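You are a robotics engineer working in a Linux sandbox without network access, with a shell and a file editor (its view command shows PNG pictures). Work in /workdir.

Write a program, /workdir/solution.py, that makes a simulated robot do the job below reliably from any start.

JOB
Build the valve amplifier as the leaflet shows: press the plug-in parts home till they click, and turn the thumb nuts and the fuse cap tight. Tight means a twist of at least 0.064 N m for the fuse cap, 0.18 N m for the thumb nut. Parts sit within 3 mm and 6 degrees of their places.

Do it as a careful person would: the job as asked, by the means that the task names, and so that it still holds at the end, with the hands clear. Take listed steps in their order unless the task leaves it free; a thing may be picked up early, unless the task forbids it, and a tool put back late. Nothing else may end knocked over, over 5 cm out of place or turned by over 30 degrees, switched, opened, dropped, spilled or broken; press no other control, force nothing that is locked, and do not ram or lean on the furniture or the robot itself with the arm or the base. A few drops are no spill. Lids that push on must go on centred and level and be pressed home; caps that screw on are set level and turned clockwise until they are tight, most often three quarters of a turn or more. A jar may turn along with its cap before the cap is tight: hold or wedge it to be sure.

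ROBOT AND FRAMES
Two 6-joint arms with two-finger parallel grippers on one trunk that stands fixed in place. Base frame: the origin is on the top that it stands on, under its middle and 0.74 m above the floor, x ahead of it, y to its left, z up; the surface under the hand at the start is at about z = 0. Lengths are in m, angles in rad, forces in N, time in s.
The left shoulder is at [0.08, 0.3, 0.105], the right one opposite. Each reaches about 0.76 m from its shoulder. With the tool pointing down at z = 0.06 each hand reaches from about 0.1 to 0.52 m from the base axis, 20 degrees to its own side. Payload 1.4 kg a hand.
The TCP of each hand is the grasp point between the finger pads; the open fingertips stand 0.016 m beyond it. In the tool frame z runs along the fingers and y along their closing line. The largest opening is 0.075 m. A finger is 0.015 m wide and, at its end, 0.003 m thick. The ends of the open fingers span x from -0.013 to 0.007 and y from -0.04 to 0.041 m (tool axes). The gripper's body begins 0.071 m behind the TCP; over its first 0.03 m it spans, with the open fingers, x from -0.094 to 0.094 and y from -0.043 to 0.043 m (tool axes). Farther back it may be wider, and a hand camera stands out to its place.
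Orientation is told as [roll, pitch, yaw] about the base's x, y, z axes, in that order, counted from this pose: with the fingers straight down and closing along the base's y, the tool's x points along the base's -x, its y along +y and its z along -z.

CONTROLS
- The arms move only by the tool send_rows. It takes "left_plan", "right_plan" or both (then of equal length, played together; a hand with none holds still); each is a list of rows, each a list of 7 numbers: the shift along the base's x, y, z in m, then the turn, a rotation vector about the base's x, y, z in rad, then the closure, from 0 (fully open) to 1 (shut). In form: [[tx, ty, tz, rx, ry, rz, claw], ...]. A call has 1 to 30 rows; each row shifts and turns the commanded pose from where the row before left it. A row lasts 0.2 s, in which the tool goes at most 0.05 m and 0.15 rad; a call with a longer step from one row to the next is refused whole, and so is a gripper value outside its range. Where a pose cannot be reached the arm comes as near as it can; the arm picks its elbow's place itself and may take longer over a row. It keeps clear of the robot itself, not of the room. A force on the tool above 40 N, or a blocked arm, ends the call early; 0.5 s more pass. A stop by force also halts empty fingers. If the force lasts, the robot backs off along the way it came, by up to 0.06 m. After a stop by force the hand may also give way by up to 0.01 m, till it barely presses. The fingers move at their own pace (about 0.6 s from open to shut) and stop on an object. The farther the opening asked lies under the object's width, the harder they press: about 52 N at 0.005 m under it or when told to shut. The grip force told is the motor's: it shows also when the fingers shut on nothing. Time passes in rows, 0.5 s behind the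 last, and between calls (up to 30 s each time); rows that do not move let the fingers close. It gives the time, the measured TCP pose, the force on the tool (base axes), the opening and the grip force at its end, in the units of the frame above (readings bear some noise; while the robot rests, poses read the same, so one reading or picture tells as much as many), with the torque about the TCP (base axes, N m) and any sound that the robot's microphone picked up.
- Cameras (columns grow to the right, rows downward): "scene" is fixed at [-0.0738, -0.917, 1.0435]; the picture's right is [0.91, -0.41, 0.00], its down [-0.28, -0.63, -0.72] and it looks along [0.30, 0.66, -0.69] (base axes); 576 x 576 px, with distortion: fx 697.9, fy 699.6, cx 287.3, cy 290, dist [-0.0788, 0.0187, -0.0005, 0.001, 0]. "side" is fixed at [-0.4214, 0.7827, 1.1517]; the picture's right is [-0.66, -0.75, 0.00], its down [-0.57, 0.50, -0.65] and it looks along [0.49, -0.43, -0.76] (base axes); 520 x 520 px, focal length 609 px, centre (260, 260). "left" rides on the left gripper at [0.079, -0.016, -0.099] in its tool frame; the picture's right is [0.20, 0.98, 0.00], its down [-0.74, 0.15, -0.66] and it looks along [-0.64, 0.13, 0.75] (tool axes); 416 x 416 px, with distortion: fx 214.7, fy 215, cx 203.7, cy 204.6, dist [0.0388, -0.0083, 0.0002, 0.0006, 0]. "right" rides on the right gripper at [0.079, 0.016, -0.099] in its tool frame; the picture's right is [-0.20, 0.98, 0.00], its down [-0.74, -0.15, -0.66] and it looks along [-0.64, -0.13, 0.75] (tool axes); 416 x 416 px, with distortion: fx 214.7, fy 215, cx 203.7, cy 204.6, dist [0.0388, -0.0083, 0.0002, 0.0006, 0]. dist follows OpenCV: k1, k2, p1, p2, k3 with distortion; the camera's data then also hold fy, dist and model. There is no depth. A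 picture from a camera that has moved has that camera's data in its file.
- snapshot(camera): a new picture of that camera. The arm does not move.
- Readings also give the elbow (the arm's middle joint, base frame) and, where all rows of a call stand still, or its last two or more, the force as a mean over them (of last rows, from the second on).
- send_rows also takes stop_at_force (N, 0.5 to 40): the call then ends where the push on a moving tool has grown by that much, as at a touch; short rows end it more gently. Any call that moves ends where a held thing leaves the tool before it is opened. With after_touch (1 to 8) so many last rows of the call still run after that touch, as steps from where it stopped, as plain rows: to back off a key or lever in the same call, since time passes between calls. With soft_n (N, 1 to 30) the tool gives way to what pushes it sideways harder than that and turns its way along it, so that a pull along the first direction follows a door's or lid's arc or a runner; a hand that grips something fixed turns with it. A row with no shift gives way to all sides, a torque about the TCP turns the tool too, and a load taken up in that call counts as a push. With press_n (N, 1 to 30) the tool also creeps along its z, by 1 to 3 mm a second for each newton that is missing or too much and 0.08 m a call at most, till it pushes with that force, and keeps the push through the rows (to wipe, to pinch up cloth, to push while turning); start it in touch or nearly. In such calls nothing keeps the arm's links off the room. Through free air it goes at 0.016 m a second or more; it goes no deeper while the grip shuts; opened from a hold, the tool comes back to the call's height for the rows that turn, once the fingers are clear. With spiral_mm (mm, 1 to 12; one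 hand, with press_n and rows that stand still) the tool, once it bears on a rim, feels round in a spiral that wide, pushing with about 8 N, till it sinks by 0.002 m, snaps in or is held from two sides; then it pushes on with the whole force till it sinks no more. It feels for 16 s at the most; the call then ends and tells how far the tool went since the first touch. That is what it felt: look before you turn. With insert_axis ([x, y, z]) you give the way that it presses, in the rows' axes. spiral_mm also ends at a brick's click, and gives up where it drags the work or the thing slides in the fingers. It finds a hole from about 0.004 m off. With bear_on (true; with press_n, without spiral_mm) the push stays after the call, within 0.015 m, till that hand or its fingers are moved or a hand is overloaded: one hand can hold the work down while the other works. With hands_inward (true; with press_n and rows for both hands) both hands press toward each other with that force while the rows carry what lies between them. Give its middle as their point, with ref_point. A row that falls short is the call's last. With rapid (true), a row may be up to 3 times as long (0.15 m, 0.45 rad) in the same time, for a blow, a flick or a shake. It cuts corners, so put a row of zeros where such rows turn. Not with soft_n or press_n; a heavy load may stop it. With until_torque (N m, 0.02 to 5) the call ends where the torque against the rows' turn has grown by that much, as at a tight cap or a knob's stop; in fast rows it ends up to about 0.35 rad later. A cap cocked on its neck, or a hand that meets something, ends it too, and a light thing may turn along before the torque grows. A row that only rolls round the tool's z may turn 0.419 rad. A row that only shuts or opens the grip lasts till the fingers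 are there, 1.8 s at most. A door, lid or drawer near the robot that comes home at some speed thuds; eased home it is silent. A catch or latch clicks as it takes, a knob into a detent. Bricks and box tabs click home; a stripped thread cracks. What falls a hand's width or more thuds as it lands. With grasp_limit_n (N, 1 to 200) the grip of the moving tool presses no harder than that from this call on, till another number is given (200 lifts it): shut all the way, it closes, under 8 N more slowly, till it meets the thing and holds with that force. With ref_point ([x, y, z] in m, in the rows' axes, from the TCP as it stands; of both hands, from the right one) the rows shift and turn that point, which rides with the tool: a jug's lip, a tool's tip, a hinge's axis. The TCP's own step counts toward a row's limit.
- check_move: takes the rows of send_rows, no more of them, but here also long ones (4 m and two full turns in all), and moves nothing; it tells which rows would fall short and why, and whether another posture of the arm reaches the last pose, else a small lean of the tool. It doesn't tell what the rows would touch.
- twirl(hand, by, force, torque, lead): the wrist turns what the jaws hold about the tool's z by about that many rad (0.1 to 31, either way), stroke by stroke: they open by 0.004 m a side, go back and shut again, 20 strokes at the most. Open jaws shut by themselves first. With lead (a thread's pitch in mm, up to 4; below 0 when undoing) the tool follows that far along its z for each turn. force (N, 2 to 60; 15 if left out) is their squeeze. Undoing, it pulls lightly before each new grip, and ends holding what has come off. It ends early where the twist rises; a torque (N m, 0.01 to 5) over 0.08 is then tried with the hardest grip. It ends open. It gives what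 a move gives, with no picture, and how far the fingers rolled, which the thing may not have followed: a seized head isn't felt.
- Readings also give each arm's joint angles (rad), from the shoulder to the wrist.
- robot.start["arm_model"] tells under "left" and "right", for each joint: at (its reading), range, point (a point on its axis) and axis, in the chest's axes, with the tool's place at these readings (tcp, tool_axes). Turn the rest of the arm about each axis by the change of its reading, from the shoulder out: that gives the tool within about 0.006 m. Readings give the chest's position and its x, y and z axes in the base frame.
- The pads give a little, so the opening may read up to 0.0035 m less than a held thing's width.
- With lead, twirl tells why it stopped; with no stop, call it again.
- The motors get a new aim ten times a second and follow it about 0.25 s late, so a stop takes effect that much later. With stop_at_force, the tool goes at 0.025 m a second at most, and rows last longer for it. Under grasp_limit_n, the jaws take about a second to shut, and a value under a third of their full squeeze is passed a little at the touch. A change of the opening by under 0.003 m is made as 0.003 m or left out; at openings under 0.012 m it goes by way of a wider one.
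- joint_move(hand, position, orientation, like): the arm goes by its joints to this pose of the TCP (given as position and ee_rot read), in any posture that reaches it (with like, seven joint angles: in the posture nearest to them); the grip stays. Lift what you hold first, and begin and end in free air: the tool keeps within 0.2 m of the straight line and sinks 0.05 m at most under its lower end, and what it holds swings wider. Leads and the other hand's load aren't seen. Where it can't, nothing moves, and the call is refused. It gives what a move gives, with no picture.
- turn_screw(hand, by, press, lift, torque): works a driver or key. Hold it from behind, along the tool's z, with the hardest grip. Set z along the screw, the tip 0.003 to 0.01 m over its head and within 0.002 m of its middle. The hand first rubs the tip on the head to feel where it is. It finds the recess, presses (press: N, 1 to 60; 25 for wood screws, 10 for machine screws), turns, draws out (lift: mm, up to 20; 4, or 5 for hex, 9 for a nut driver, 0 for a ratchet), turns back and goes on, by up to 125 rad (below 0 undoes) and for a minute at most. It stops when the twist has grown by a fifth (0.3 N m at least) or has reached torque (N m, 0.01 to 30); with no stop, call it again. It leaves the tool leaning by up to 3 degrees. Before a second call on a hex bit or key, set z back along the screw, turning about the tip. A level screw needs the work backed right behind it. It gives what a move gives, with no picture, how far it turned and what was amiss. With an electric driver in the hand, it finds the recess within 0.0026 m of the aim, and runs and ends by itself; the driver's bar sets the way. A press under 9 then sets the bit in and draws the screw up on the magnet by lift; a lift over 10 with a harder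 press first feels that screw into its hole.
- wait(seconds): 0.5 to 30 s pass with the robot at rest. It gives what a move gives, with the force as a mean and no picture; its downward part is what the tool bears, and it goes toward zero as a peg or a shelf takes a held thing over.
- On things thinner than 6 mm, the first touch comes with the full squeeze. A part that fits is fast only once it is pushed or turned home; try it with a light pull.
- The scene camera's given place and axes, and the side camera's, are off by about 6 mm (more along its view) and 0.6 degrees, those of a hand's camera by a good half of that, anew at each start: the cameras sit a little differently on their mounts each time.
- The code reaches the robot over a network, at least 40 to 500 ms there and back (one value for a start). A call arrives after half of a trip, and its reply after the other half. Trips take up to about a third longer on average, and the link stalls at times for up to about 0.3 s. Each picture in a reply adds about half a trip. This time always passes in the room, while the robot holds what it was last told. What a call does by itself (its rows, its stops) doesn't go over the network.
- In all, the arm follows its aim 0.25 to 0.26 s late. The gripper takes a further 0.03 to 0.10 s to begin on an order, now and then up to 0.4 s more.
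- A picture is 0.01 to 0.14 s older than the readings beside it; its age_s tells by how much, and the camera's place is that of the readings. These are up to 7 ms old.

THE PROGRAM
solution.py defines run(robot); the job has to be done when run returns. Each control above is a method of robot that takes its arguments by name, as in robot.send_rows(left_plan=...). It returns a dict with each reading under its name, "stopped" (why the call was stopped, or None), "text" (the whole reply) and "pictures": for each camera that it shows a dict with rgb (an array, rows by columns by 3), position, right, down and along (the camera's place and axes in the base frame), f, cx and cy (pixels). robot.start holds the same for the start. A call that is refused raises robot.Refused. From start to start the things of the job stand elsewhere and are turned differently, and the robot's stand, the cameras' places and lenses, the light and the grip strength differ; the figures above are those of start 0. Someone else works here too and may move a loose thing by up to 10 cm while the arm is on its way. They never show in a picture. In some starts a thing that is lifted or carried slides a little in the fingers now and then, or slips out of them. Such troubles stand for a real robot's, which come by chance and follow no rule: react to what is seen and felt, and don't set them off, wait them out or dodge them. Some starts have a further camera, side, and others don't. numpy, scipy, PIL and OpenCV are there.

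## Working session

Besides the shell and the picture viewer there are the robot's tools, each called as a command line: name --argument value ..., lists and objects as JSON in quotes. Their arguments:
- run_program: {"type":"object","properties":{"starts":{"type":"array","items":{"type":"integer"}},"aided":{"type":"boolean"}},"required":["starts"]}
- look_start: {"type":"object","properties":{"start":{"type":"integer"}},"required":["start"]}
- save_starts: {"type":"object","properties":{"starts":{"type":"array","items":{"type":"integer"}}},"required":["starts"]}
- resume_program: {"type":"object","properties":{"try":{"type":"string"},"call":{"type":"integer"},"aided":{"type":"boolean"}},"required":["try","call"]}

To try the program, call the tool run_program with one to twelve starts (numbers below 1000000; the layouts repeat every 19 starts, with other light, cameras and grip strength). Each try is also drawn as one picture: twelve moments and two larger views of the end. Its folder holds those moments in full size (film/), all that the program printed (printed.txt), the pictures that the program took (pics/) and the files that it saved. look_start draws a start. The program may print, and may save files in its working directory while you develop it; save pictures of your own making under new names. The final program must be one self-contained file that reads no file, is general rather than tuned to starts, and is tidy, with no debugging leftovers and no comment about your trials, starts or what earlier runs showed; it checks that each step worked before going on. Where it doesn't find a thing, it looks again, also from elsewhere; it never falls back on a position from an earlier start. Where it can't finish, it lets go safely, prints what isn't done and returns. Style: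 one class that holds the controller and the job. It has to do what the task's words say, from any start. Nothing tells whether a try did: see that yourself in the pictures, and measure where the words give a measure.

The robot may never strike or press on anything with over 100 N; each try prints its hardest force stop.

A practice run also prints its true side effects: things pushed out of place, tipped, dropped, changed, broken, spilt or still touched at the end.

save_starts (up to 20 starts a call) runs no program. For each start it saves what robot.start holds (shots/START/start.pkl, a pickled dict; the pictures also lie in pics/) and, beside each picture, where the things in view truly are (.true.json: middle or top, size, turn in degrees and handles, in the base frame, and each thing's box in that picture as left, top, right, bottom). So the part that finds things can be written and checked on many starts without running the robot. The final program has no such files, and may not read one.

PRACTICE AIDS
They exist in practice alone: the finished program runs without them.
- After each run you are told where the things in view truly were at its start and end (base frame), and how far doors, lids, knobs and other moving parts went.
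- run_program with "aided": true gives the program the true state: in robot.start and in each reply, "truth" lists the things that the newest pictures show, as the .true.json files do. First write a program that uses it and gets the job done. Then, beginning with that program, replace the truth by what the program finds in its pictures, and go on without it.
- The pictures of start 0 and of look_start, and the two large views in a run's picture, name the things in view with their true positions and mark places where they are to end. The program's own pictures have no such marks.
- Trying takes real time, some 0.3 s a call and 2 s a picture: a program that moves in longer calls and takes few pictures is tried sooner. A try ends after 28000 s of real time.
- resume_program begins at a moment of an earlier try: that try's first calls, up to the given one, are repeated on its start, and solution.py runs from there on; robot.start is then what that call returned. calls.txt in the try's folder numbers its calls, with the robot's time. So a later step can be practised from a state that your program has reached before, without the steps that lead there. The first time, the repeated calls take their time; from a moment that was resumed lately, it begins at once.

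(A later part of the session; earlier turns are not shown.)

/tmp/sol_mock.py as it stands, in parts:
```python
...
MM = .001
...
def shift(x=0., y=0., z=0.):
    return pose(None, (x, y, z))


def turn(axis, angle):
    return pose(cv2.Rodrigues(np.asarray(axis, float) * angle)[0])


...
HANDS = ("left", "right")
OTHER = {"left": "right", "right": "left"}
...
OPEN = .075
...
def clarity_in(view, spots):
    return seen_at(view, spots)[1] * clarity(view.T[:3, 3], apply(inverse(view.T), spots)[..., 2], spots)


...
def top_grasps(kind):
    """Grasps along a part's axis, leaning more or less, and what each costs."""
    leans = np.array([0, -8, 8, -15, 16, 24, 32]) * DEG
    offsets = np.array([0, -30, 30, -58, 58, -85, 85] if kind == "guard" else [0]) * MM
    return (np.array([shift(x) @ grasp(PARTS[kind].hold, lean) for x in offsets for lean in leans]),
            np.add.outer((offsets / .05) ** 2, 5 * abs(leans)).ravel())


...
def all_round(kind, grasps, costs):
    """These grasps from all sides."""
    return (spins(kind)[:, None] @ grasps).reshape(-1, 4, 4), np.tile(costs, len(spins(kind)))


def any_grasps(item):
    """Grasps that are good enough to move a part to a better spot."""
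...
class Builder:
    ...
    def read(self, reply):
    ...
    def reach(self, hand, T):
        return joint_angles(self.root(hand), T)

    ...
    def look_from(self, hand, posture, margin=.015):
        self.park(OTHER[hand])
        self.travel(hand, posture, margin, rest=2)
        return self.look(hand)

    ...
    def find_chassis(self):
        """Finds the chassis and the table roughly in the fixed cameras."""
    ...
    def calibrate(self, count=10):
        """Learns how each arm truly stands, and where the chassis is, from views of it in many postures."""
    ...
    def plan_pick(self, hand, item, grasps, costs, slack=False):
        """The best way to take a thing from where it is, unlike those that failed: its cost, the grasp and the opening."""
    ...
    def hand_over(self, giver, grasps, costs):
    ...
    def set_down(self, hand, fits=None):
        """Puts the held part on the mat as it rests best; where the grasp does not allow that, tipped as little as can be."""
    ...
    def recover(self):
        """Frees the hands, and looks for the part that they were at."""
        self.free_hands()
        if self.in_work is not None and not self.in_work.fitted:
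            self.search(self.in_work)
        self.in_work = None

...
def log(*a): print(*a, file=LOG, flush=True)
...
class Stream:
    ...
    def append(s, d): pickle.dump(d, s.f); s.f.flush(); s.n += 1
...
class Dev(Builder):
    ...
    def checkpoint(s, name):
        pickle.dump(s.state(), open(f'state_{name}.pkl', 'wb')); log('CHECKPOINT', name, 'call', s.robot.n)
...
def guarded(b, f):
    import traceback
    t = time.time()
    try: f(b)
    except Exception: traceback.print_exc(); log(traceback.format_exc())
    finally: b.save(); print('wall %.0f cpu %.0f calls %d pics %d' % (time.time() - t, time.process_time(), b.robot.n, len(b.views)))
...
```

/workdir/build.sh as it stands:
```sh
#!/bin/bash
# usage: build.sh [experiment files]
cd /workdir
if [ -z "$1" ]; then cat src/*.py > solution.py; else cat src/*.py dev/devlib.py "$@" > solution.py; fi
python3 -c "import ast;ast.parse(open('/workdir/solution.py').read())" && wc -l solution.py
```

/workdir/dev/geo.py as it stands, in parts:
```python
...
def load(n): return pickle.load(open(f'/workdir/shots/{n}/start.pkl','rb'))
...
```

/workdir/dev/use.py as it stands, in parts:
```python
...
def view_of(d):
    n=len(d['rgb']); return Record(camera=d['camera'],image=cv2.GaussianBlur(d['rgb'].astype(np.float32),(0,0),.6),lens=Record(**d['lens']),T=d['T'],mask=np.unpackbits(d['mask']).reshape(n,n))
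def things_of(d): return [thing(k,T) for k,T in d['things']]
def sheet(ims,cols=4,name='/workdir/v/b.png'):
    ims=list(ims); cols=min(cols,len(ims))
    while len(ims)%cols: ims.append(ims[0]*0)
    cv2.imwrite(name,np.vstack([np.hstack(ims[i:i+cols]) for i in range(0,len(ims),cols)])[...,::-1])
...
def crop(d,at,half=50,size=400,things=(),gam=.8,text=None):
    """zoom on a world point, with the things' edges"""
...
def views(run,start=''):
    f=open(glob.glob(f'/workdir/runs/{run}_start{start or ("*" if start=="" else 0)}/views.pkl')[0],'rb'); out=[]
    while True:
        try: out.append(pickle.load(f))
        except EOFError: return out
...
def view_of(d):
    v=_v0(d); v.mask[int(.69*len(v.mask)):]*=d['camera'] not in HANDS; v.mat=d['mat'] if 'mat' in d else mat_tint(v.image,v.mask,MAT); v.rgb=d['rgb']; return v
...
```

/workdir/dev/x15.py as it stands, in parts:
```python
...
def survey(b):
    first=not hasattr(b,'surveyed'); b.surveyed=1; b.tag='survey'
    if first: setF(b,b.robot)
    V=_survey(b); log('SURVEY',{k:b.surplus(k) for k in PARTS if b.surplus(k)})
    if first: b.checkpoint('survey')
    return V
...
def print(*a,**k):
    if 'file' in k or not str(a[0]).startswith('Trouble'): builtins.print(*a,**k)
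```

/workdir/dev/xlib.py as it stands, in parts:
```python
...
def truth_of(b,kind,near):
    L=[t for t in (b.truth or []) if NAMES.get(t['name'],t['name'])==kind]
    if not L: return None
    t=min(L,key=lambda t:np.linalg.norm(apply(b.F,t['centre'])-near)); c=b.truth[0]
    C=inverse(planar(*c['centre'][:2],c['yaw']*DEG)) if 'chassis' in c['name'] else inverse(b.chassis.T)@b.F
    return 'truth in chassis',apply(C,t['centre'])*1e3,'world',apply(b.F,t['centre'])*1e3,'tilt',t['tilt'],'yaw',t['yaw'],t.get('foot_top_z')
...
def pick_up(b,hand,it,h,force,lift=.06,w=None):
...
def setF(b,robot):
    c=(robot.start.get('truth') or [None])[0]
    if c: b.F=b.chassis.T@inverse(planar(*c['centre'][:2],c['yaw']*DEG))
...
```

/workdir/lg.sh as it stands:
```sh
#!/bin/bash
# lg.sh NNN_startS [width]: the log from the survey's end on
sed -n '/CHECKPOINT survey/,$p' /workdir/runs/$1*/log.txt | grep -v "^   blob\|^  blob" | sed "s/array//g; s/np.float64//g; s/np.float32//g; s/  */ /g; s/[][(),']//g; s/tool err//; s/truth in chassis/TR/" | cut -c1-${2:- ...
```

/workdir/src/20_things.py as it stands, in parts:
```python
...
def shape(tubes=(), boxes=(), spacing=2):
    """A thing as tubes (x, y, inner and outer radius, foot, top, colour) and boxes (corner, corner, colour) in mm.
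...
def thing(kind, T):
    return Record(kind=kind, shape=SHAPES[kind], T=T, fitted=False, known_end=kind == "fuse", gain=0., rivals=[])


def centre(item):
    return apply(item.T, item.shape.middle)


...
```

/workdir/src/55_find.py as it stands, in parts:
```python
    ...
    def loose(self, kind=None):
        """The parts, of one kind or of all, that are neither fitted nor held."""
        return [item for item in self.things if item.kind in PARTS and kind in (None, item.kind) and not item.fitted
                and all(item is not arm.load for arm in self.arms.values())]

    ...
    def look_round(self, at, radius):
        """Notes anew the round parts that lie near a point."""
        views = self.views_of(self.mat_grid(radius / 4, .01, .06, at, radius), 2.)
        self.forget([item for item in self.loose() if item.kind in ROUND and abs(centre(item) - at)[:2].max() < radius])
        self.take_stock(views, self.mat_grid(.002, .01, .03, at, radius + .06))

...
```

```bash
cd /workdir; cat dev/use.py; for s in 96 104 95; do echo; echo == $s; ./lg.sh 031_start$s 200 | sed -n '/===== nut 0/,$p' | grep -v "stroke 2[0-9][0-9] done True" | head -42; done
```

```text
import sys,time,pickle,json,glob
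exec(''.join(open(f).read() for f in sorted(glob.glob('/workdir/src/*.py'))))
np.set_printoptions(precision=1, suppress=True, linewidth=200)
def mm(T): return (np.asarray(T)[:3, 3] * 1e3).round(1)
def tw(T): d = to_twist(T); return np.r_[d[:3] / DEG, d[3:] * 1e3].round(1)
def dev(run): return pickle.load(open(glob.glob(f'/workdir/runs/{run}*/dev.pkl')[0],'rb'))
def view_of(d):
    n=len(d['rgb']); return Record(camera=d['camera'],image=cv2.GaussianBlur(d['rgb'].astype(np.float32),(0,0),.6),lens=Record(**d['lens']),T=d['T'],mask=np.unpackbits(d['mask']).reshape(n,n))
def things_of(d): return [thing(k,T) for k,T in d['things']]
def sheet(ims,cols=4,name='/workdir/v/b.png'):
    ims=list(ims); cols=min(cols,len(ims))
    while len(ims)%cols: ims.append(ims[0]*0)
    cv2.imwrite(name,np.vstack([np.hstack(ims[i:i+cols]) for i in range(0,len(ims),cols)])[...,::-1])
def lab(im,t):
    im=np.ascontiguousarray(im); cv2.putText(im,str(t),(4,16),0,.5,(255,255,0),1); return im
def crop(d,at,half=50,size=400,things=(),gam=.8,text=None):
    """zoom on a world point, with the things' edges"""
    v=view_of(d); c=project(v.lens,apply(inverse(v.T),at)) if len(at)==3 else np.array(at,float); k=size/2/half
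    M=np.array([[k,0,size/2-k*c[0]],[0,k,size/2-k*c[1]]]); im=cv2.warpAffine((255*(d['rgb']/255.)**gam).astype(np.uint8),M,(size,size),flags=cv2.INTER_CUBIC)
    for t in things:
        e=expected_edges(v,t,[o for o in things if o is not t])
        if e:
            for p in e.pixels@M[:,:2].T+M[:,2]: cv2.circle(im,(int(round(p[0])),int(round(p[1]))),1,(0,255,0),-1)
    return lab(im,text if text is not None else f"{d['n']} {d['tag']}")

def views(run,start=''):
    f=open(glob.glob(f'/workdir/runs/{run}_start{start or ("*" if start=="" else 0)}/views.pkl')[0],'rb'); out=[]
    while True:
        try: out.append(pickle.load(f))
        except EOFError: return out
_v0=view_of
def view_of(d):
    v=_v0(d); v.mask[int(.69*len(v.mask)):]*=d['camera'] not in HANDS; v.mat=d['mat'] if 'mat' in d else mat_tint(v.image,v.mask,MAT); v.rgb=d['rgb']; return v
exec(open('/workdir/dev/xlib.py').read().split('def truth_of')[0]); 
def truth_parts(ch,start):
    b=Record(chassis=ch); P=truth_things(b,start%19)
    for t in P:
        if abs(t.T[2,2])<.5:
            c=centre(t); ax=t.T[:3,2]
            if 'valve' in t.kind: ax=-t.T[:3,1]
            if t.kind=='capacitor': ax=-ax
            t.T=along(ax,c,Z)@shift(*-t.shape.middle)
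    return P

== 96
===== nut 0 t 354.8
CHECKPOINT nut0 call 167
 fits nut {left: 1 1.4 right: 0 inf}
 route nut left 1.8
 locate nut 3.18 1.0
 pick fit nut -0. -0. -0. -1.2 -0.2 0.2 0.77 100
 in hand nut  0. -0.3 0. -0.9 0.5 -1.3 0.90 70
DROPPED nut up 12 ang -40  331.7 -117.9 44.4 TR  110.7 -260.6 7.  world  436.8 -143.2 7.  tilt 0 yaw -154.0 0.0 0.014
TROUBLE n 181 test drop do_step do_step insert bring
===== nut 0 t 404.9
 fits nut {left: 1 1.4 right: 0 inf}
 route nut left 2.3
 locate nut 3.16 1.0
 pick fit nut -0. 0. -0. -0. -0.5 0.1 0.59 97
 in hand nut -0. -0.1 -0. 2.4 0.4 0.3 0.52 71
 bring nut 0.3
 sight left -0.2 0.2 0. -0.4 -1.4 -1.1 0.80 499
 in hand nut  0. -0.1 -0. 2.2 0.2 0.9 0.55 71
 sight left -0.3 0.1 0.1 -0.6 -1. 0.3 0.80 488
 in hand nut  0. -0.1 -0. 1.5 0.5 0.6 0.51 70
set down n 219 mid  -1.2 -1.2 106.5 TR None F  0.7 -0.8 2.1 M 9. 0. 7. w 24.8 
felt True n 224 mid  0.3 -0.2 98.5 TR None F  1.3 -2.7 5.4 M  4. 5. -1. w 24.8 
 strokes left 230  0. 172. 0. 0. 0. 19.
 sight left  0.1 -0.1 0.1 1. -0. 0.6 0.54 237
TROUBLE n 354 the nut does not get tight do_step do_step tighten
===== nut 0 t 806.6
 strokes left 235  0. 172. 0. 0. 0. 19.
 sight left  0. -0. -0.3 0. 0.4 -0.7 0.50 266
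 TEXT n 363 send_rows stopped in row 1 left hand: the held thing left the tool; the commanded pose is now the measured one
TROUBLE n 363 the left hand misses the nut that it is to turn do_step do_step tighten
===== nut 0 t 825.9
 strokes left 230  0. 172. 0. 0. 0. 19.
 sight left  0.1 0. -0.1 1.1 0.4 -0.5 0.49 256
TROUBLE n 492 the nut does not get tight do_step do_step tighten
===== nut 0 t 1171.8
 strokes left 230  0. 172. 0. 0. 0. 19.
 sight left -0.1 0.1 -0.4 0. 0.5 -0.3 0.52 243
 TEXT n 501 send_rows stopped in row 1 left hand: the held thing left the tool; the commanded pose is now the measured one
TROUBLE n 501 the left hand misses the nut that it is to turn do_step do_step tighten
===== nut 0 t 1191.0
 strokes left 230  0. 172. 0. 0. 0. 19.
 sight left  0. 0.1 -0.2 0.2 0.6 -0.3 0.58 243

== 104
===== nut 0 t 328.6
CHECKPOINT nut0 call 169
 fits nut {left: 3 1.8 right: 6 3.6}
 route nut left 1.8
 locate nut 3.19 1.0
 pick fit nut -0. 0. -0. -0.7 -0.4 -0.  0.81 99
 in hand nut -0.1 0. 0. -0.3 0.1 0.1 0.91 70
DROPPED nut up 12 ang 4 322.3 -27.6 44.3 TR 293. 228. 7. world 552.5 -69.8 7.  tilt 0 yaw 13.0 0.0 0.014
TROUBLE n 183 test drop do_step do_step insert bring
===== nut 0 t 414.3
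 fits nut {left: 3 1.8 right: 6 3.6}
 route nut left 1.8
 locate nut 2.77 1.0
 pick fit nut -0. -0. -0. -0.3 -0.2 -0.  0.39 100
 in hand nut -0. 0.2 -0. -1.9 -0.5 -1.4 0.35 68
 bring nut 1.0
 sight left  0.1 0. -0.1 -0.2 -0.7 -0.2 0.78 125
 in hand nut  0. 0.2 -0. -0.6 -0.5 -0.9 0.19 69
 sight left  0. -0. 0. 0. -0.2 -0.5 0.82 130
 in hand nut -0. -0.1 -0. -1. -0.4 -1.4 0.26 69
set down n 238 mid  -0.3 1.9 113.3 TR None F  4.8 -3.2 10.5 M 2. 0. 8. w 24.8 
2.0N 5.9 -0.2 -2.2lower n 245 mid  -1.6 -1.6 101.8 TR None F -0.3 -0.5 4.1 M -1. 0. -3. w 24.8 
felt True n 245 mid  -1.6 -1.6 101.8 TR None F -0.3 -0.5 4.1 M -1. 0. -3. w 24.8 
 strokes left 165  0. 165. 0. 0. 0. 19.
 sight left -0.1 -0.2 -0.1 0.5 0.2 1.4 0.59 549
 stroke 160 done True err  0.6 -0.4 -0.9 -1.5 0.6 -0.6 F -8.3 3.3 1.  M 1. 0. 8. w 24.5 
 stroke 160 done True err -0. -0.4 -0.7 -0.9 0.5 -0.2 F -8.2 3.7 -0.3 M  0. -5. 7. w 24.5 
 stroke 160 done True err  0.2 -0.6 -1.1 -1.7 0.5 -0.5 F -6.4 0.8 -1.5 M  3. -3. 6. w 24.5 
 stroke 160 done True err -0.4 -0.7 -0.5 -2. 0. 0.2 F -3.9 0.7 3.  M  6. -6. 5. w 24.5 
 stroke 160 done True err  0.1 -0.7 -0.6 -2.1 0.4 -0.1 F -7.4 3. -3.9 M  7. -6. 5. w 24.8 
 stroke 160 done True err -0.3 -0.4 -0.4 -1.1 -0.1 -0.  F -7.1 2.3 -0.2 M  0. -5. 6. w 24.5 
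 stroke 160 done True err  0.2 -0.6 -0.6 -1.8 0.4 1.  F -7.2 2.3 -2.5 M  4. -8. 6. w 24.8 
 stroke 160 done True err -0.3 -0.5 -0.8 -1. -0.5 0.2 F -7.3 1.9 -0.5 M  8. -8. 7. w 24.5 
 stroke 160 done True err  0.3 -0.5 -0.7 -0.6 0.3 0.1 F -5.9 1.2 -2.  M  7. -5. 5. w 24.8 
 stroke 160 done True err -0.5 -0.6 -0.6 -1.1 -0.2 -0.2 F -7.1 2.7 0.1 M  5. -7. 4. w 24.5 
 stroke 160 done True err  0.4 -0.5 -0.9 -1.2 0.5 0.6 F -6.5 3. 0.1 M  3. -5. 3. w 24.5 
 stroke 160 done True err -0.4 -0.7 -0.8 -2.1 0. -0.  F -6.5 2. 0.4 M  4. -6. 3. w 24.5 
 stroke 160 done True err -0.3 -0.2 -0.6 -3.1 -0.3 0.3 F -7.6 3.4 0.3 M  7. -5. 7. w 24.5 
 stroke 160 done True err  0. -0.4 -0.7 -1. -0.2 0.  F -6.2 1.3 0.5 M  7. -9. 8. w 24.8 
 stroke 155 done True err  3.1 -2.9 2.4 1.6 1.1 -1.1 F -9.4 3.3 2.3 M  2. -10. 8. w 24.5 
 stroke 155 done True err  6.2 -5.6 -0.6 5.4 2.3 -2.7 F  2.2 -2. 14.5 M  -6. -32. 8. w 24.5 
 stroke 150 done True err  8.9 -4.4 2. 9.1 3.1 -3.  F -6.4 2.2 18.3 M -12. -46. 6. w 24.8 

== 95
===== nut 0 t 342.8
CHECKPOINT nut0 call 175
 fits nut {left: 3 1.8 right: 0 inf}
 route nut left 2.8
 locate nut 3.35 1.0
 pick fit nut  0. -0. 0. -0.6 0.1 -0.1 0.55 94
 in hand nut  0. 0.1 -0. 0.6 0.3 -0.  0.68 66
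DROPPED nut up 7 ang -7  256.6 -184. 31.9 TR  137.6 -300.5 7.  world  403.1 -207.4 7.  tilt 0 yaw 49.0 0.0 0.014
TROUBLE n 189 test drop do_step do_step insert bring
===== nut 0 t 386.1
 fits nut {left: 3 1.8 right: 0 inf}
 route nut left 1.8
 locate nut 3.28 1.0
 pick fit nut -0. -0. 0. -0.8 0.8 0.2 0.72 100
 in hand nut -0. -0.7 0. -1. 0.2 -1.7 0.96 68
 bring nut 1.0
 sight left  0. -0.3 0. -0.2 -0.8 0.  0.75 252
 in hand nut -0. -0.4 0. -0.9 0.1 -1.6 0.85 68
 sight left  0. -0.2 0. -0.1 -0.3 -0.2 0.77 249
 in hand nut -0. -0.3 0. -0.8 0.2 -1.6 0.82 68
set down n 226 mid  1.3 0.7 106.7 TR None F -4.3 1.8 2.5 M 6. 5. 6. w 24.6 
felt True n 228 mid  1. 0.4 106.5 TR None F  5.3 -2.3 8.8 M 12. 11. 1. w 24.6 
 strokes left 170  0. 165. 0. 0. 0. 19.
 sight left -0.3 0. -0.2 0. 1.1 0.3 0.68 151
 stroke 165 done True err -0.3 -0.4 -0.6 -2. -0.7 1.  F -3.1 0.8 -0.2 M  8. 31. 9. w 24.6 
 stroke 165 done True err -0.2 -0.6 -0.9 -0.4 -0.2 0.8 F -6.8 1.1 -0.2 M 14. 26. 4. w 24.6 
 stroke 165 done True err  0.6 -0.4 -1. -0.7 -0.2 1.5 F -6.8 2. 0.2 M 13. 8. 4. w 24.6 
 stroke 165 done True err  0.3 -0.4 -0.2 -0.9 -0.2 1.  F -8.1 0.5 0.4 M  8. -6. 9. w 24.6 
 stroke 165 done True err -0.2 -0.4 -1. -0.5 -0.4 -0.  F -5.9 1.3 -0.4 M 14. 30. 5. w 24.6 
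 stroke 165 done True err -0.2 -0.5 -0.7 -0.6 -0.4 0.7 F -5.4 1.1 0.3 M 17. 22. 8. w 24.6 
 stroke 165 done True err -0.2 -0.5 -0.8 -1.3 -0.1 -0.2 F -7.9 0.8 -0.1 M  5. -5. 6. w 24.6 
 stroke 165 done True err  0.5 -0.2 -1. -0.5 -0.2 0.9 F -7.3 1.3 0.  M 11. 13. 6. w 24.6 
 stroke 165 done True err  0.4 -0.3 -1. -0.8 -0. 1.1 F -9.1 1. 0.3 M 15. 12. 8. w 24.6 
 stroke 165 done True err  0.1 -0.5 -0.9 -0.1 -0.5 0.4 F -7.7 0. 0.1 M 10. 19. 5. w 24.6 
 stroke 165 done True err -0.1 -0.4 -0.9 -0.7 -0.4 0.3 F -4.4 0.8 0.2 M 11. 33. 8. w 24.3 
 stroke 165 done True err  0.9 -0.2 -0.9 -0.6 -0.2 1.  F -8.7 1.3 -0.1 M 16. 6. 8. w 25.0 
 stroke 165 done True err  0.3 -0.6 -0.6 -0.3 0.1 0.5 F -8.7 0.7 0.4 M  12. -13. 10. w 24.6 
 stroke 35 done False err  0.4 0.7 1.3 0.6 -0.6 2.2 F -8. 3.7 -0.2 M  4. 9. -29. w 24.3 stopped in row 7 left hand: the torque grew by the amount asked; the commanded pose is now the measured one 
 stroke 5 done False err  0.3 0.3 1. 0.1 -0.1 2.  F -3.9 2. -0.5 M  6. 23. -32. w 25.0 stopped in row 4 left hand: the torque grew by the amount asked; the commanded pose is now the measured one 
  159.6 -167.8 7.  0 -24.0 0.0 0.014
===== fuse 0 t 664.9
CHECKPOINT fuse0 call 339
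```

```bash
cd /workdir; cat > dev/n1.py <<'E'
exec(open('/workdir/dev/use.py').read())
ims=[]
for s,ns in ((95,None),(96,None),(97,None),(104,None)):
    V=[d for d in views('031',s) if d['tag']=='nut']
    held=[i for i,d in enumerate(V) if any(a['load']=='nut' for a in d['arms'].values())]
    # first views with load: pick views are the ones before
    firsts=[i for i in held if i-1 not in held][:2]
    for i in firsts:
        for d in (V[i-1],V[i]):
            a=d['arms'][d['camera']]; at=a['tool'][:3,3]
            nuts=[t for t in things_of(d) if t.kind=='nut']; n=min(nuts,key=lambda t:np.linalg.norm(centre(t)-at))
            ims.append(crop(d,centre(n),half=32,size=300,text=f"{s} {d['n']}"))
sheet(ims)
E
python3 dev/n1.py
```

```text
(no output)
```

View /workdir/v/b.png

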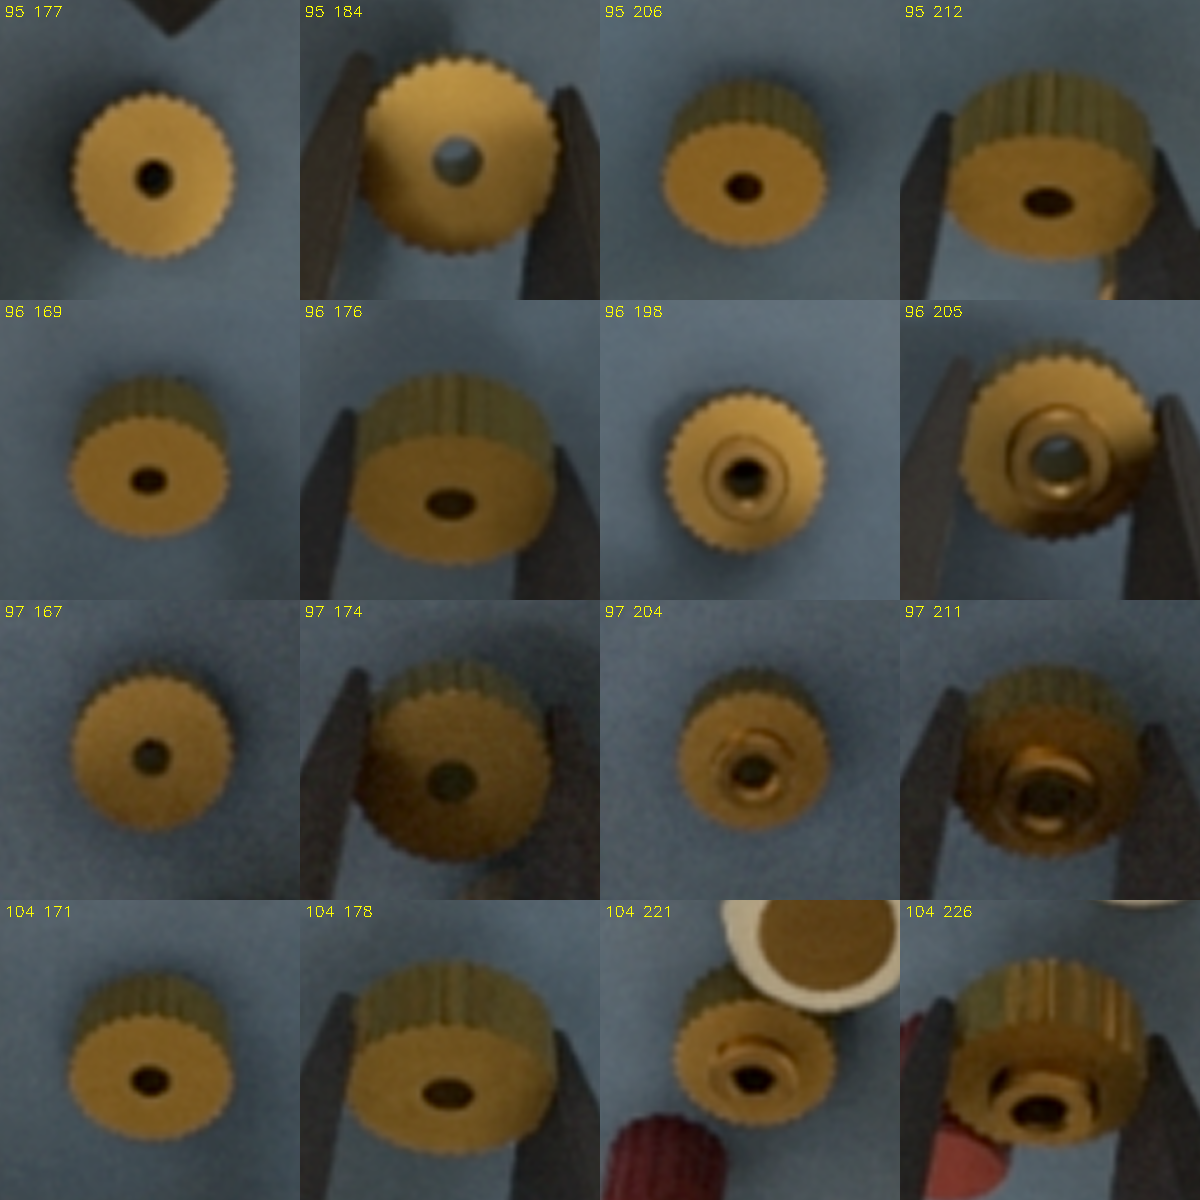

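```bash
cd /workdir; ls runs | sed 's/_start.*//' | sort | uniq -c | tail -12; grep -H "TROUBLE" runs/02[6-9]_*/log.txt runs/030_*/log.txt | sed 's/runs.//; s/.log.txt//' | cut -c1-170 | awk '{k=$1; c[k]++; if(c[k]<=5) print}'
```

```text
      1 020
     10 021
     12 022
      1 023
      6 024
      6 025
      1 026
      1 027
     12 028
      4 029
     12 030
      8 031
028_start57:TROUBLE n 1072 the left hand misses the nut that it is to turn ['do_step', 'do_step', 'tighten']
028_start57:TROUBLE n 1081 the left hand misses the nut that it is to turn ['do_step', 'do_step', 'tighten']
028_start57:TROUBLE n 1090 the left hand misses the nut that it is to turn ['do_step', 'do_step', 'tighten']
028_start57:TROUBLE n 1099 the left hand misses the nut that it is to turn ['do_step', 'do_step', 'tighten']
028_start58:TROUBLE n 646 the capacitor does not go into its place ['do_step', 'do_step', 'insert']
028_start58:TROUBLE n 647 no room on the mat for the capacitor ['recover', 'free_hands', 'set_down']
028_start58:TROUBLE n 648 no room on the mat for the capacitor ['recover', 'free_hands', 'set_down']
028_start58:TROUBLE n 649 no room on the mat for the capacitor ['recover', 'free_hands', 'set_down']
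028_start58:TROUBLE n 650 no room on the mat for the capacitor ['recover', 'free_hands', 'set_down']
028_start59:TROUBLE n 136 the transformer is not where it was ['do_step', 'do_step', 'fetch', 'pick_up']
028_start59:TROUBLE n 865 no camera gets a close view ['do_step', 'do_step', 'fetch', 'inspect', 'close_view']
028_start59:TROUBLE n 878 no camera gets a close view ['do_step', 'do_step', 'fetch', 'inspect', 'close_view']
028_start59:TROUBLE n 891 no camera gets a close view ['do_step', 'do_step', 'fetch', 'inspect', 'close_view']
028_start61:TROUBLE n 923 the left hand missed the output valve ['do_step', 'do_step', 'fetch', 'relay', 'pick_up', 'close_on']
028_start61:TROUBLE n 951 the left hand missed the output valve ['do_step', 'do_step', 'fetch', 'relay', 'pick_up', 'close_on']
028_start61:TROUBLE n 978 the left hand missed the output valve ['do_step', 'do_step', 'fetch', 'relay', 'pick_up', 'close_on']
028_start61:TROUBLE n 1004 the left hand missed the output valve ['do_step', 'do_step', 'fetch', 'relay', 'pick_up', 'close_on']
028_start61:TROUBLE n 1027 the left hand missed the output valve ['do_step', 'do_step', 'fetch', 'relay', 'pick_up', 'close_on']
028_start62:TROUBLE n 514 the rectifier is not where it was ['do_step', 'do_step', 'fetch', 'pick_up']
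028_start62:TROUBLE n 651 the capacitor is not where it was ['do_step', 'do_step', 'fetch', 'relay', 'pick_up']
028_start63:TROUBLE n 290 the nut is not where it was ['do_step', 'do_step', 'fetch', 'pick_up']
028_start63:TROUBLE n 337 the right hand misses the nut that it is to turn ['do_step', 'do_step', 'tighten']
028_start63:TROUBLE n 616 the right hand missed the capacitor ['do_step', 'do_step', 'fetch', 'hand_over', 'close_on']
028_start63:TROUBLE n 841 the input valve is not where it was ['do_step', 'do_step', 'fetch', 'pick_up']
028_start63:TROUBLE n 1082 the right hand missed the can ['do_step', 'do_step', 'fetch', 'hand_over', 'close_on']
028_start64:TROUBLE n 276 the nut is not where it was ['do_step', 'do_step', 'fetch', 'pick_up']
028_start64:TROUBLE n 670 the left hand missed the input valve ['do_step', 'do_step', 'fetch', 'pick_up', 'close_on']
028_start66:TROUBLE n 926 the output valve is not where it was ['do_step', 'do_step', 'fetch', 'pick_up']
028_start67:TROUBLE n 328 the left hand misses the nut that it is to turn ['do_step', 'do_step', 'tighten']
028_start67:TROUBLE n 336 the left hand misses the nut that it is to turn ['do_step', 'do_step', 'tighten']
028_start67:TROUBLE n 344 the left hand misses the nut that it is to turn ['do_step', 'do_step', 'tighten']
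028_start67:TROUBLE n 352 the left hand misses the nut that it is to turn ['do_step', 'do_step', 'tighten']
028_start67:TROUBLE n 360 the left hand misses the nut that it is to turn ['do_step', 'do_step', 'tighten']
028_start68:TROUBLE n 308 the right hand misses the nut that it is to turn ['do_step', 'do_step', 'tighten']
028_start68:TROUBLE n 316 the right hand misses the nut that it is to turn ['do_step', 'do_step', 'tighten']
028_start68:TROUBLE n 751 no hand gets hold of the input valve ['do_step', 'do_step', 'fetch', 'relay']
028_start68:TROUBLE n 774 no hand gets hold of the input valve ['do_step', 'do_step', 'fetch', 'relay']
028_start68:TROUBLE n 802 no hand gets hold of the input valve ['do_step', 'do_step', 'fetch', 'relay']
028_start70:TROUBLE n 167 the right hand missed the nut ['do_step', 'do_step', 'fetch', 'pick_up', 'close_on']
028_start70:TROUBLE n 330 the right hand misses the nut that it is to turn ['do_step', 'do_step', 'tighten']
028_start70:TROUBLE n 545 the rectifier is not where it was ['do_step', 'do_step', 'fetch', 'relay', 'pick_up']
028_start70:TROUBLE n 1157 the right hand missed the nut ['do_step', 'do_step', 'fetch', 'pick_up', 'close_on']
028_start70:TROUBLE n 1171 the right hand missed the nut ['do_step', 'do_step', 'fetch', 'pick_up', 'close_on']
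030_start63:TROUBLE n 875 the output valve is not where it was ['do_step', 'do_step', 'fetch', 'pick_up']
030_start63:TROUBLE n 1149 the right arm was stopped: stopped in row 5 (right hand): the held thing left the tool; the commanded pose is now the measured one ['do_step', 
030_start80:TROUBLE n 994 the input valve does not go into its place ['do_step', 'do_step', 'insert']
030_start83:TROUBLE n 623 the capacitor slipped out of the left hand ['do_step', 'do_step', 'fetch', 'pick_up', 'check_load']
030_start83:TROUBLE n 1025 the can has slid in the left hand ['do_step', 'do_step', 'fetch', 'pick_up', 'check_load']
030_start84:TROUBLE n 555 something is in the way of the right hand ['do_step', 'do_step', 'fetch', 'pick_up', 'close_in']
030_start87:TROUBLE n 877 the left hand missed the input valve ['do_step', 'do_step', 'fetch', 'hand_over', 'close_on']
030_start87:TROUBLE n 1158 the guard is not where it was ['do_step', 'do_step', 'fetch', 'pick_up']
030_start87:TROUBLE n 1279 the nut has slid in the right hand ['do_step', 'do_step', 'insert', 'bring', 'check_load']
030_start87:TROUBLE n 1322 the nut has slid in the right hand ['do_step', 'do_step', 'insert', 'bring', 'check_load']
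030_start88:TROUBLE n 920 the output valve is not where it was ['do_step', 'do_step', 'fetch', 'pick_up']
030_start88:TROUBLE n 1096 the can is not where it was ['do_step', 'do_step', 'fetch', 'pick_up']
030_start88:TROUBLE n 1182 the can is not where it was ['do_step', 'do_step', 'fetch', 'pick_up']
030_start89:TROUBLE n 409 the fuse has slid in the right hand ['do_step', 'do_step', 'fetch', 'pick_up', 'check_load']
030_start89:TROUBLE n 475 the right hand missed the fuse ['do_step', 'do_step', 'fetch', 'pick_up', 'close_on']
030_start89:TROUBLE n 546 the right hand missed the fuse ['do_step', 'do_step', 'fetch', 'pick_up', 'close_on']
030_start89:TROUBLE n 615 the right hand missed the fuse ['do_step', 'do_step', 'fetch', 'pick_up', 'close_on']
030_start89:TROUBLE n 692 the left hand missed the fuse ['do_step', 'do_step', 'fetch', 'pick_up', 'close_on']
030_start90:TROUBLE n 638 the left arm was stopped: stopped in row 7 (left hand): the held thing left the tool; the commanded pose is now the measured one ['do_step', 'do
030_start90:TROUBLE n 892 something is in the way of the left hand ['do_step', 'do_step', 'fetch', 'pick_up', 'close_in']
030_start90:TROUBLE n 1041 no camera gets a close view ['do_step', 'do_step', 'fetch', 'inspect', 'close_view']
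030_start90:TROUBLE n 1055 no camera gets a close view ['do_step', 'do_step', 'fetch', 'inspect', 'close_view']
030_start90:TROUBLE n 1066 no camera gets a close view ['do_step', 'do_step', 'fetch', 'inspect', 'close_view']
030_start91:TROUBLE n 323 out of the right arm's reach ['do_step', 'do_step', 'tighten', 'righted', 'reach_or_fail']
030_start91:TROUBLE n 324 out of the right arm's reach ['do_step', 'do_step', 'tighten', 'righted', 'reach_or_fail']
030_start91:TROUBLE n 325 out of the right arm's reach ['do_step', 'do_step', 'tighten', 'righted', 'reach_or_fail']
030_start91:TROUBLE n 326 out of the right arm's reach ['do_step', 'do_step', 'tighten', 'righted', 'reach_or_fail']
030_start91:TROUBLE n 327 out of the right arm's reach ['do_step', 'do_step', 'tighten', 'righted', 'reach_or_fail']
030_start92:TROUBLE n 131 the transformer is not where it was ['do_step', 'do_step', 'fetch', 'pick_up']
030_start92:TROUBLE n 883 something is in the way of the right hand ['do_step', 'do_step', 'fetch', 'pick_up', 'close_in']
030_start93:TROUBLE n 203 something is in the way of the right hand ['do_step', 'do_step', 'fetch', 'relay', 'pick_up', 'close_in']
030_start93:TROUBLE n 611 something is in the way of the left hand ['do_step', 'do_step', 'fetch', 'pick_up', 'close_in']
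030_start93:TROUBLE n 792 the rectifier does not go into its place ['do_step', 'do_step', 'insert']
030_start93:TROUBLE n 1332 something is in the way of the left hand ['do_step', 'do_step', 'fetch', 'pick_up', 'close_in']
030_start94:TROUBLE n 328 the nut is not where it was ['do_step', 'do_step', 'fetch', 'pick_up']
030_start94:TROUBLE n 516 out of the left arm's reach ['do_step', 'do_step', 'fetch', 'pick_up', 'look_from', 'travel']
030_start94:TROUBLE n 775 the rectifier does not go into its place ['do_step', 'do_step', 'insert']
030_start94:TROUBLE n 845 no camera gets a close view ['do_step', 'do_step', 'fetch', 'inspect', 'close_view']
030_start94:TROUBLE n 860 no camera gets a close view ['do_step', 'do_step', 'fetch', 'inspect', 'close_view']
```

```bash
cd /workdir; for s in 95 96 97 98 100 104 105 110; do echo "== $s"; grep -h "DROPPED" runs/031_start$s/log.txt | sed "s/array//g; s/[][(),']//g; s/  */ /g" | cut -c1-200; done; ls runs/031_start95; cat dev/mock.py | head -120
```

```text
== 95
DROPPED transformer up 59 ang 31 332.8 -153.6 104. truth in chassis 48.6 -281.2 28. world 317.2 -177.1 28. tilt 90 yaw -31.0 -0.011 0.068
DROPPED nut up 7 ang -7 256.6 -184. 31.9 truth in chassis 137.6 -300.5 7. world 403.1 -207.4 7. tilt 0 yaw 49.0 0.0 0.014
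DROPPED fuse up 20 ang 25 393.7 354.4 70.1 truth in chassis 59.5 286.4 16. world 398.8 384.6 16. tilt 109 yaw 29.0 0.007 0.025
== 96
DROPPED transformer up 13 ang 32 196. -149.6 60.7 truth in chassis -148.8 -255. 21. world 177.8 -160.5 21. tilt 0 yaw 178.0 0.0 0.042
DROPPED nut up 12 ang -40 331.7 -117.9 44.4 truth in chassis 110.7 -260.6 7. world 436.8 -143.2 7. tilt 0 yaw -154.0 0.0 0.014
== 97
DROPPED transformer up 53 ang 48 446. -220.3 98.6 truth in chassis 394. 200. 21. world 460.2 -241.7 21. tilt 0 yaw -156.0 0.0 0.042
DROPPED nut up 15 ang -19 125.1 -16.3 49. None
== 98
DROPPED transformer up 36 ang -20 490.1 37.2 77.6 truth in chassis 95. 197. 21. world 517.2 36.2 21. tilt 0 yaw -49.0 0.0 0.042
DROPPED nut up 6 ang 17 19.9 -86.3 37.1 truth in chassis 244. 59. 7. world 379.4 -113. 7. tilt 0 yaw -104.0 0.0 0.014
DROPPED fuse up 30 ang -39 304.2 418.7 83.6 truth in chassis -231. -18. 17. world 301.9 362. 17. tilt 90 yaw -180.0 0.013 0.021
== 100
DROPPED transformer up 24 ang -15 437.5 -554.1 68.2 truth in chassis 274.8 127.8 21. world 452.1 -565.3 21. tilt 0 yaw 167.0 0.0 0.042
DROPPED nut up 40 ang -27 128.5 -482.6 75.7 truth in chassis 195.9 -106.6 7. world 220. -480. 7. tilt 0 yaw 160.0 0.0 0.014
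DROPPED fuse up 43 ang 26 416.6 -59.9 96. truth in chassis -244.9 48.7 17. world 387.3 -43.7 17. tilt 90 yaw -123.0 0.013 0.022
== 104
DROPPED transformer up 20 ang -8 499.6 141.3 64.2 truth in chassis 81. 167. 21. world 494.2 143. 21. tilt 0 yaw 161.0 0.0 0.042
DROPPED nut up 12 ang 4 322.3 -27.6 44.3 truth in chassis 293. 228. 7. world 552.5 -69.8 7. tilt 0 yaw 13.0 0.0 0.014
== 105
DROPPED transformer up 41 ang -30 369.1 57.5 88. truth in chassis -39.9 177.7 28. world 408. 61.3 28. tilt 90 yaw 92.0 -0.008 0.064
DROPPED nut up 6 ang 3 258.3 -57.3 40.5 truth in chassis 21.5 258.7 7. world 347.2 -20.1 7. tilt 0 yaw 105.0 0.0 0.014
DROPPED fuse up 27 ang 11 299.9 432.4 74.8 truth in chassis 67.2 -216.2 3. world 297.9 454.4 3. tilt 90 yaw 6.0 0.0 0.007
== 110
DROPPED transformer up 56 ang -6 416.2 -404.8 102.1 truth in chassis 258.6 24.5 28. world 398.4 -405.7 28. tilt 90 yaw 93.0 -0.011 0.068
DROPPED nut up 36 ang -40 268.2 -418.3 71.6 None
DROPPED fuse up 47 ang -35 395.7 40.9 99.9 None
calls.txt
calls_log.txt
dev.pkl
film
film.png
log.txt
pics
printed.txt
solution.py
state_fuse0.pkl
state_nut0.pkl
state_survey.pkl
state_transformer0.pkl
views.pkl
# runs solution.py's job on a kinematic stand-in; usage: mock.py [state.pkl]
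import sys,os,pickle
os.makedirs('/tmp/mock',exist_ok=True); os.chdir('/tmp/mock')
exec(open(os.environ.get('SOL','/workdir/solution.py')).read())
class Mock:
    Refused=KeyError
    def __init__(s,start=16):
        d=pickle.load(open(f'/workdir/shots/{start}/start.pkl','rb')); s.pics=d['pictures']; s.b=None; s.t=0; s.rows=0
        s.q={h:np.array([0,.433,1.274,1.426,0,0.]) for h in HANDS}; s.cmd=dict(s.q); s.w={h:OPEN for h in HANDS}; s.start={**s.out(),'pictures':s.pics}
    def out(s,text=''):
        o=dict(stopped=None,text=text,t=s.t,pictures={},truth=None)
        for h,q in s.q.items():
            k=-SIDE[h]; T=link_frames(pose(None,ROOT[h]),q)[6]
            o.update({h+'_joint angles':[k*q[0],q[1],0,q[2],q[3],np.pi/2-k*q[4],k*q[5]],h+'_position':T[:3,3],h+'_ee_rot':Rotation.from_matrix(T[:3,:3]@DOWN[:3,:3].T).as_euler('xyz'),
                      h+'_width':s.w[h],h+'_contact_force':[0,0,0.],h+'_ft_torque':[0,0,0.],h+'_grip_force':0})
        return o
    def send_rows(s,left_plan=None,right_plan=None,**kw):
        for h,rows in (('left',left_plan),('right',right_plan)):
            if not rows: continue
            assert len(rows)<=30; k=3 if kw.get('rapid') else 1
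            T=link_frames(pose(None,ROOT[h]),s.cmd[h])[6]
            for r in rows:
                assert np.linalg.norm(r[:3])<=.05*k and np.linalg.norm(r[3:6])<=.15*k and 0<=r[6]<=1,r
                T=pose(from_twist([*r[3:6],0,0,0])[:3,:3]@T[:3,:3],T[:3,3]+r[:3]); q=joint_angles(pose(None,ROOT[h]),T)
                if joint_margin(q)<-.1 and os.environ.get('V'): print('MOCK out of range',h,q)
                if np.isnan(q).any(): continue
                s.cmd[h]=q; s.q[h]=np.clip(s.q[h],q-FRICTION,q+FRICTION)
            w=OPEN*(1-rows[-1][6]); s.t+=.2*len(rows)+.8
            if w<.001:
                if s.w[h]>.001 and not s.b.arms[h].load:
                    p=s.b.tool(h)[:3,3]; t=min([t for t in s.b.things if t.kind in PARTS],key=lambda t:gap_to_solids(p[None],0,solids_of([t]),1.)[0]); s.w[h]=PARTS[t.kind].width
                elif s.b.arms[h].load: s.w[h]=PARTS[s.b.arms[h].load.kind].width
            else: s.w[h]=w
        return s.out('heard: snap')
    def snapshot(s,camera):
        o=s.out(); o['pictures']={camera:{**s.pics[camera],'rgb':s.pics[camera]['rgb']*0}}; return o
    def wait(s,seconds): return s.out()
def sync(m,b):
    for h,a in b.arms.items(): m.q[h]=a.motor.copy(); m.cmd[h]=a.aim.copy(); m.w[h]=a.width
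if __name__=='__main__':
    m=Mock(); b=Dev(m); m.b=b; old=b.restore
    def restore(p): old(p); sync(m,b)
    b.restore=restore; guarded(b,job); print('sim time %.0f'%m.t)
```

```bash
cd /workdir; cat > dev/n2.py <<'E'
exec(open('/workdir/dev/use.py').read())
ims=[]
for s,at in ((95,(398.8,384.6,16)),(98,(301.9,362,17)),(100,(387.3,-43.7,17)),(105,(297.9,454.4,3))):
    V=[d for d in views('031',s) if d['tag'] in('fuse','survey')]
    i0=max(i for i,d in enumerate(V) if any(a['load']=='fuse' for a in d['arms'].values()))
    at=np.array(at)*MM
    W=sorted(V[i0:],key=lambda d:-clarity_in(view_of(d),at[None])[0]/np.linalg.norm(d['T'][:3,3]-at))
    for d in (W[0],W[len(W)//12],W[len(W)//7]): ims.append(crop(d,at,half=80,size=380,text=f"{s} {d['n']}"))
sheet(ims,3)
E
python3 dev/n2.py
```

```text
(no output)
```

View /workdir/v/b.png

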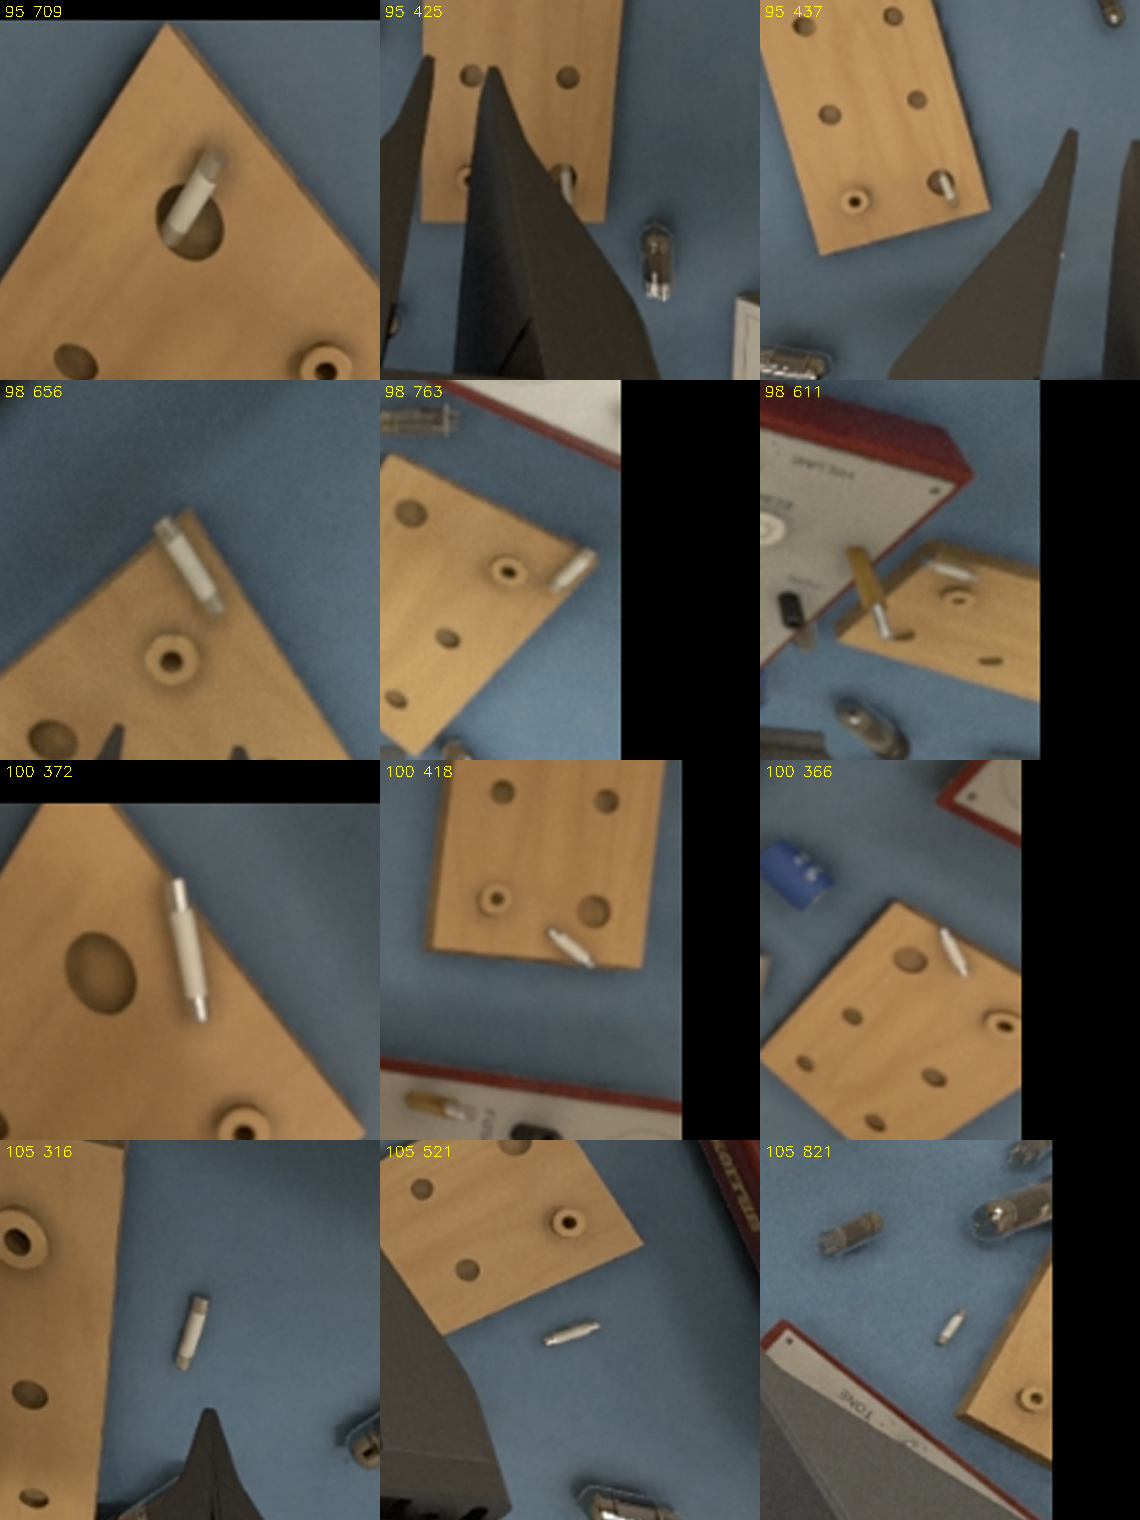

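```bash
cd /workdir; cat > dev/x16.py <<'E'

def flip(b,item,hand):
    a=b.arms[hand]; F=shift(z=2*item.shape.middle[2])@turn(X,np.pi)
    item.T=item.T@F; a.grip=a.grip@F; a.taken=a.taken@F
def truly(b,item):
    return truth_of(b,item.kind,centre(item))
def one(b,kind):
    b.tag='flip '+kind; log('=====',kind)
    opts=[(b.plan_pick(h,it,*any_grasps(it)),it) for it in b.loose(kind) for h in HANDS]
    plan,item=min(opts,key=lambda o:o[0].cost); b.in_work=item
    b.pick_up(item,plan); flip(b,item,plan.hand)
    chk=b.check_load; b.check_load=lambda h,v:None
    try:
        b.hand_over(plan.hand,*top_grasps(kind)); b.set_down(OTHER[plan.hand])
    finally: del b.check_load
    b.tag='head '+kind; at=centre(item); b.look_round(at,.08)
    it=min(b.loose(),key=lambda t:np.linalg.norm(centre(t)-at)); log('NOTED',it.kind,round(it.T[2,2],1),(centre(it)-at)*1e3,truly(b,item))
    b.tag='near '+kind
    for _ in range(4):
        g,c=all_round(kind,*top_grasps(kind)); up=thing(kind,shift(*centre(it)[:2])); keep=b.things; b.things=[t for t in keep if t is not it]
        plan=min((b.plan_pick(h,up,g,c+3*b.random.random(len(c))) for h in HANDS),key=lambda p:p.cost); b.things=keep
        if np.isfinite(plan.cost):
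            b.arms[plan.hand].claw=1-plan.width/OPEN
            b.look_from(plan.hand,b.reach(plan.hand,up.T@plan.held@shift(z=-.045)),.012); log('near',truly(b,item))
def job(b):
    b.find_chassis(); b.calibrate(); setF(b,b.robot); b.tag='survey'; b.survey(); b.checkpoint('survey')
    for kind in ('nut','fuse cap','knob','transformer'):
        try: one(b,kind)
        except Exception as e:
            b.note('TROUBLE','',e); print(kind,e); b.recover()
    b.checkpoint('flipped')
def run(robot): guarded(Dev(robot), job)
E
./build.sh dev/xlib.py dev/x16.py; python3 - <<'E'
import json
t=json.load(open('/workdir/shots/0/pics/000_scene.true.json'))
for x in t['things']:
    if 'fuse' in x['name'] or 'rack' in x['name'] or 'guard' in x['name']: print(x)
E
```

```text
2342 solution.py
{'name': 'ceramic fuse', 'centre': [0.319, 0.387, 0.024], 'size': [0.006, 0.006, 0.032], 'yaw': -88.0, 'tilt': 0, 'foot_top_z': [0.008, 0.04]}
{'name': 'valve guard', 'centre': [0.356, -0.312, 0.017], 'size': [0.316, 0.046, 0.005], 'yaw': -1.0, 'tilt': 0, 'foot_top_z': [0.014, 0.019], 'box': [273, 375, 442, 455]}
{'name': 'fuse cap', 'centre': [0.161, -0.104, 0.012], 'size': [0.023, 0.023, 0.024], 'yaw': 77.0, 'tilt': 0, 'foot_top_z': [0.0, 0.024], 'box': [211, 359, 216, 370]}
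```

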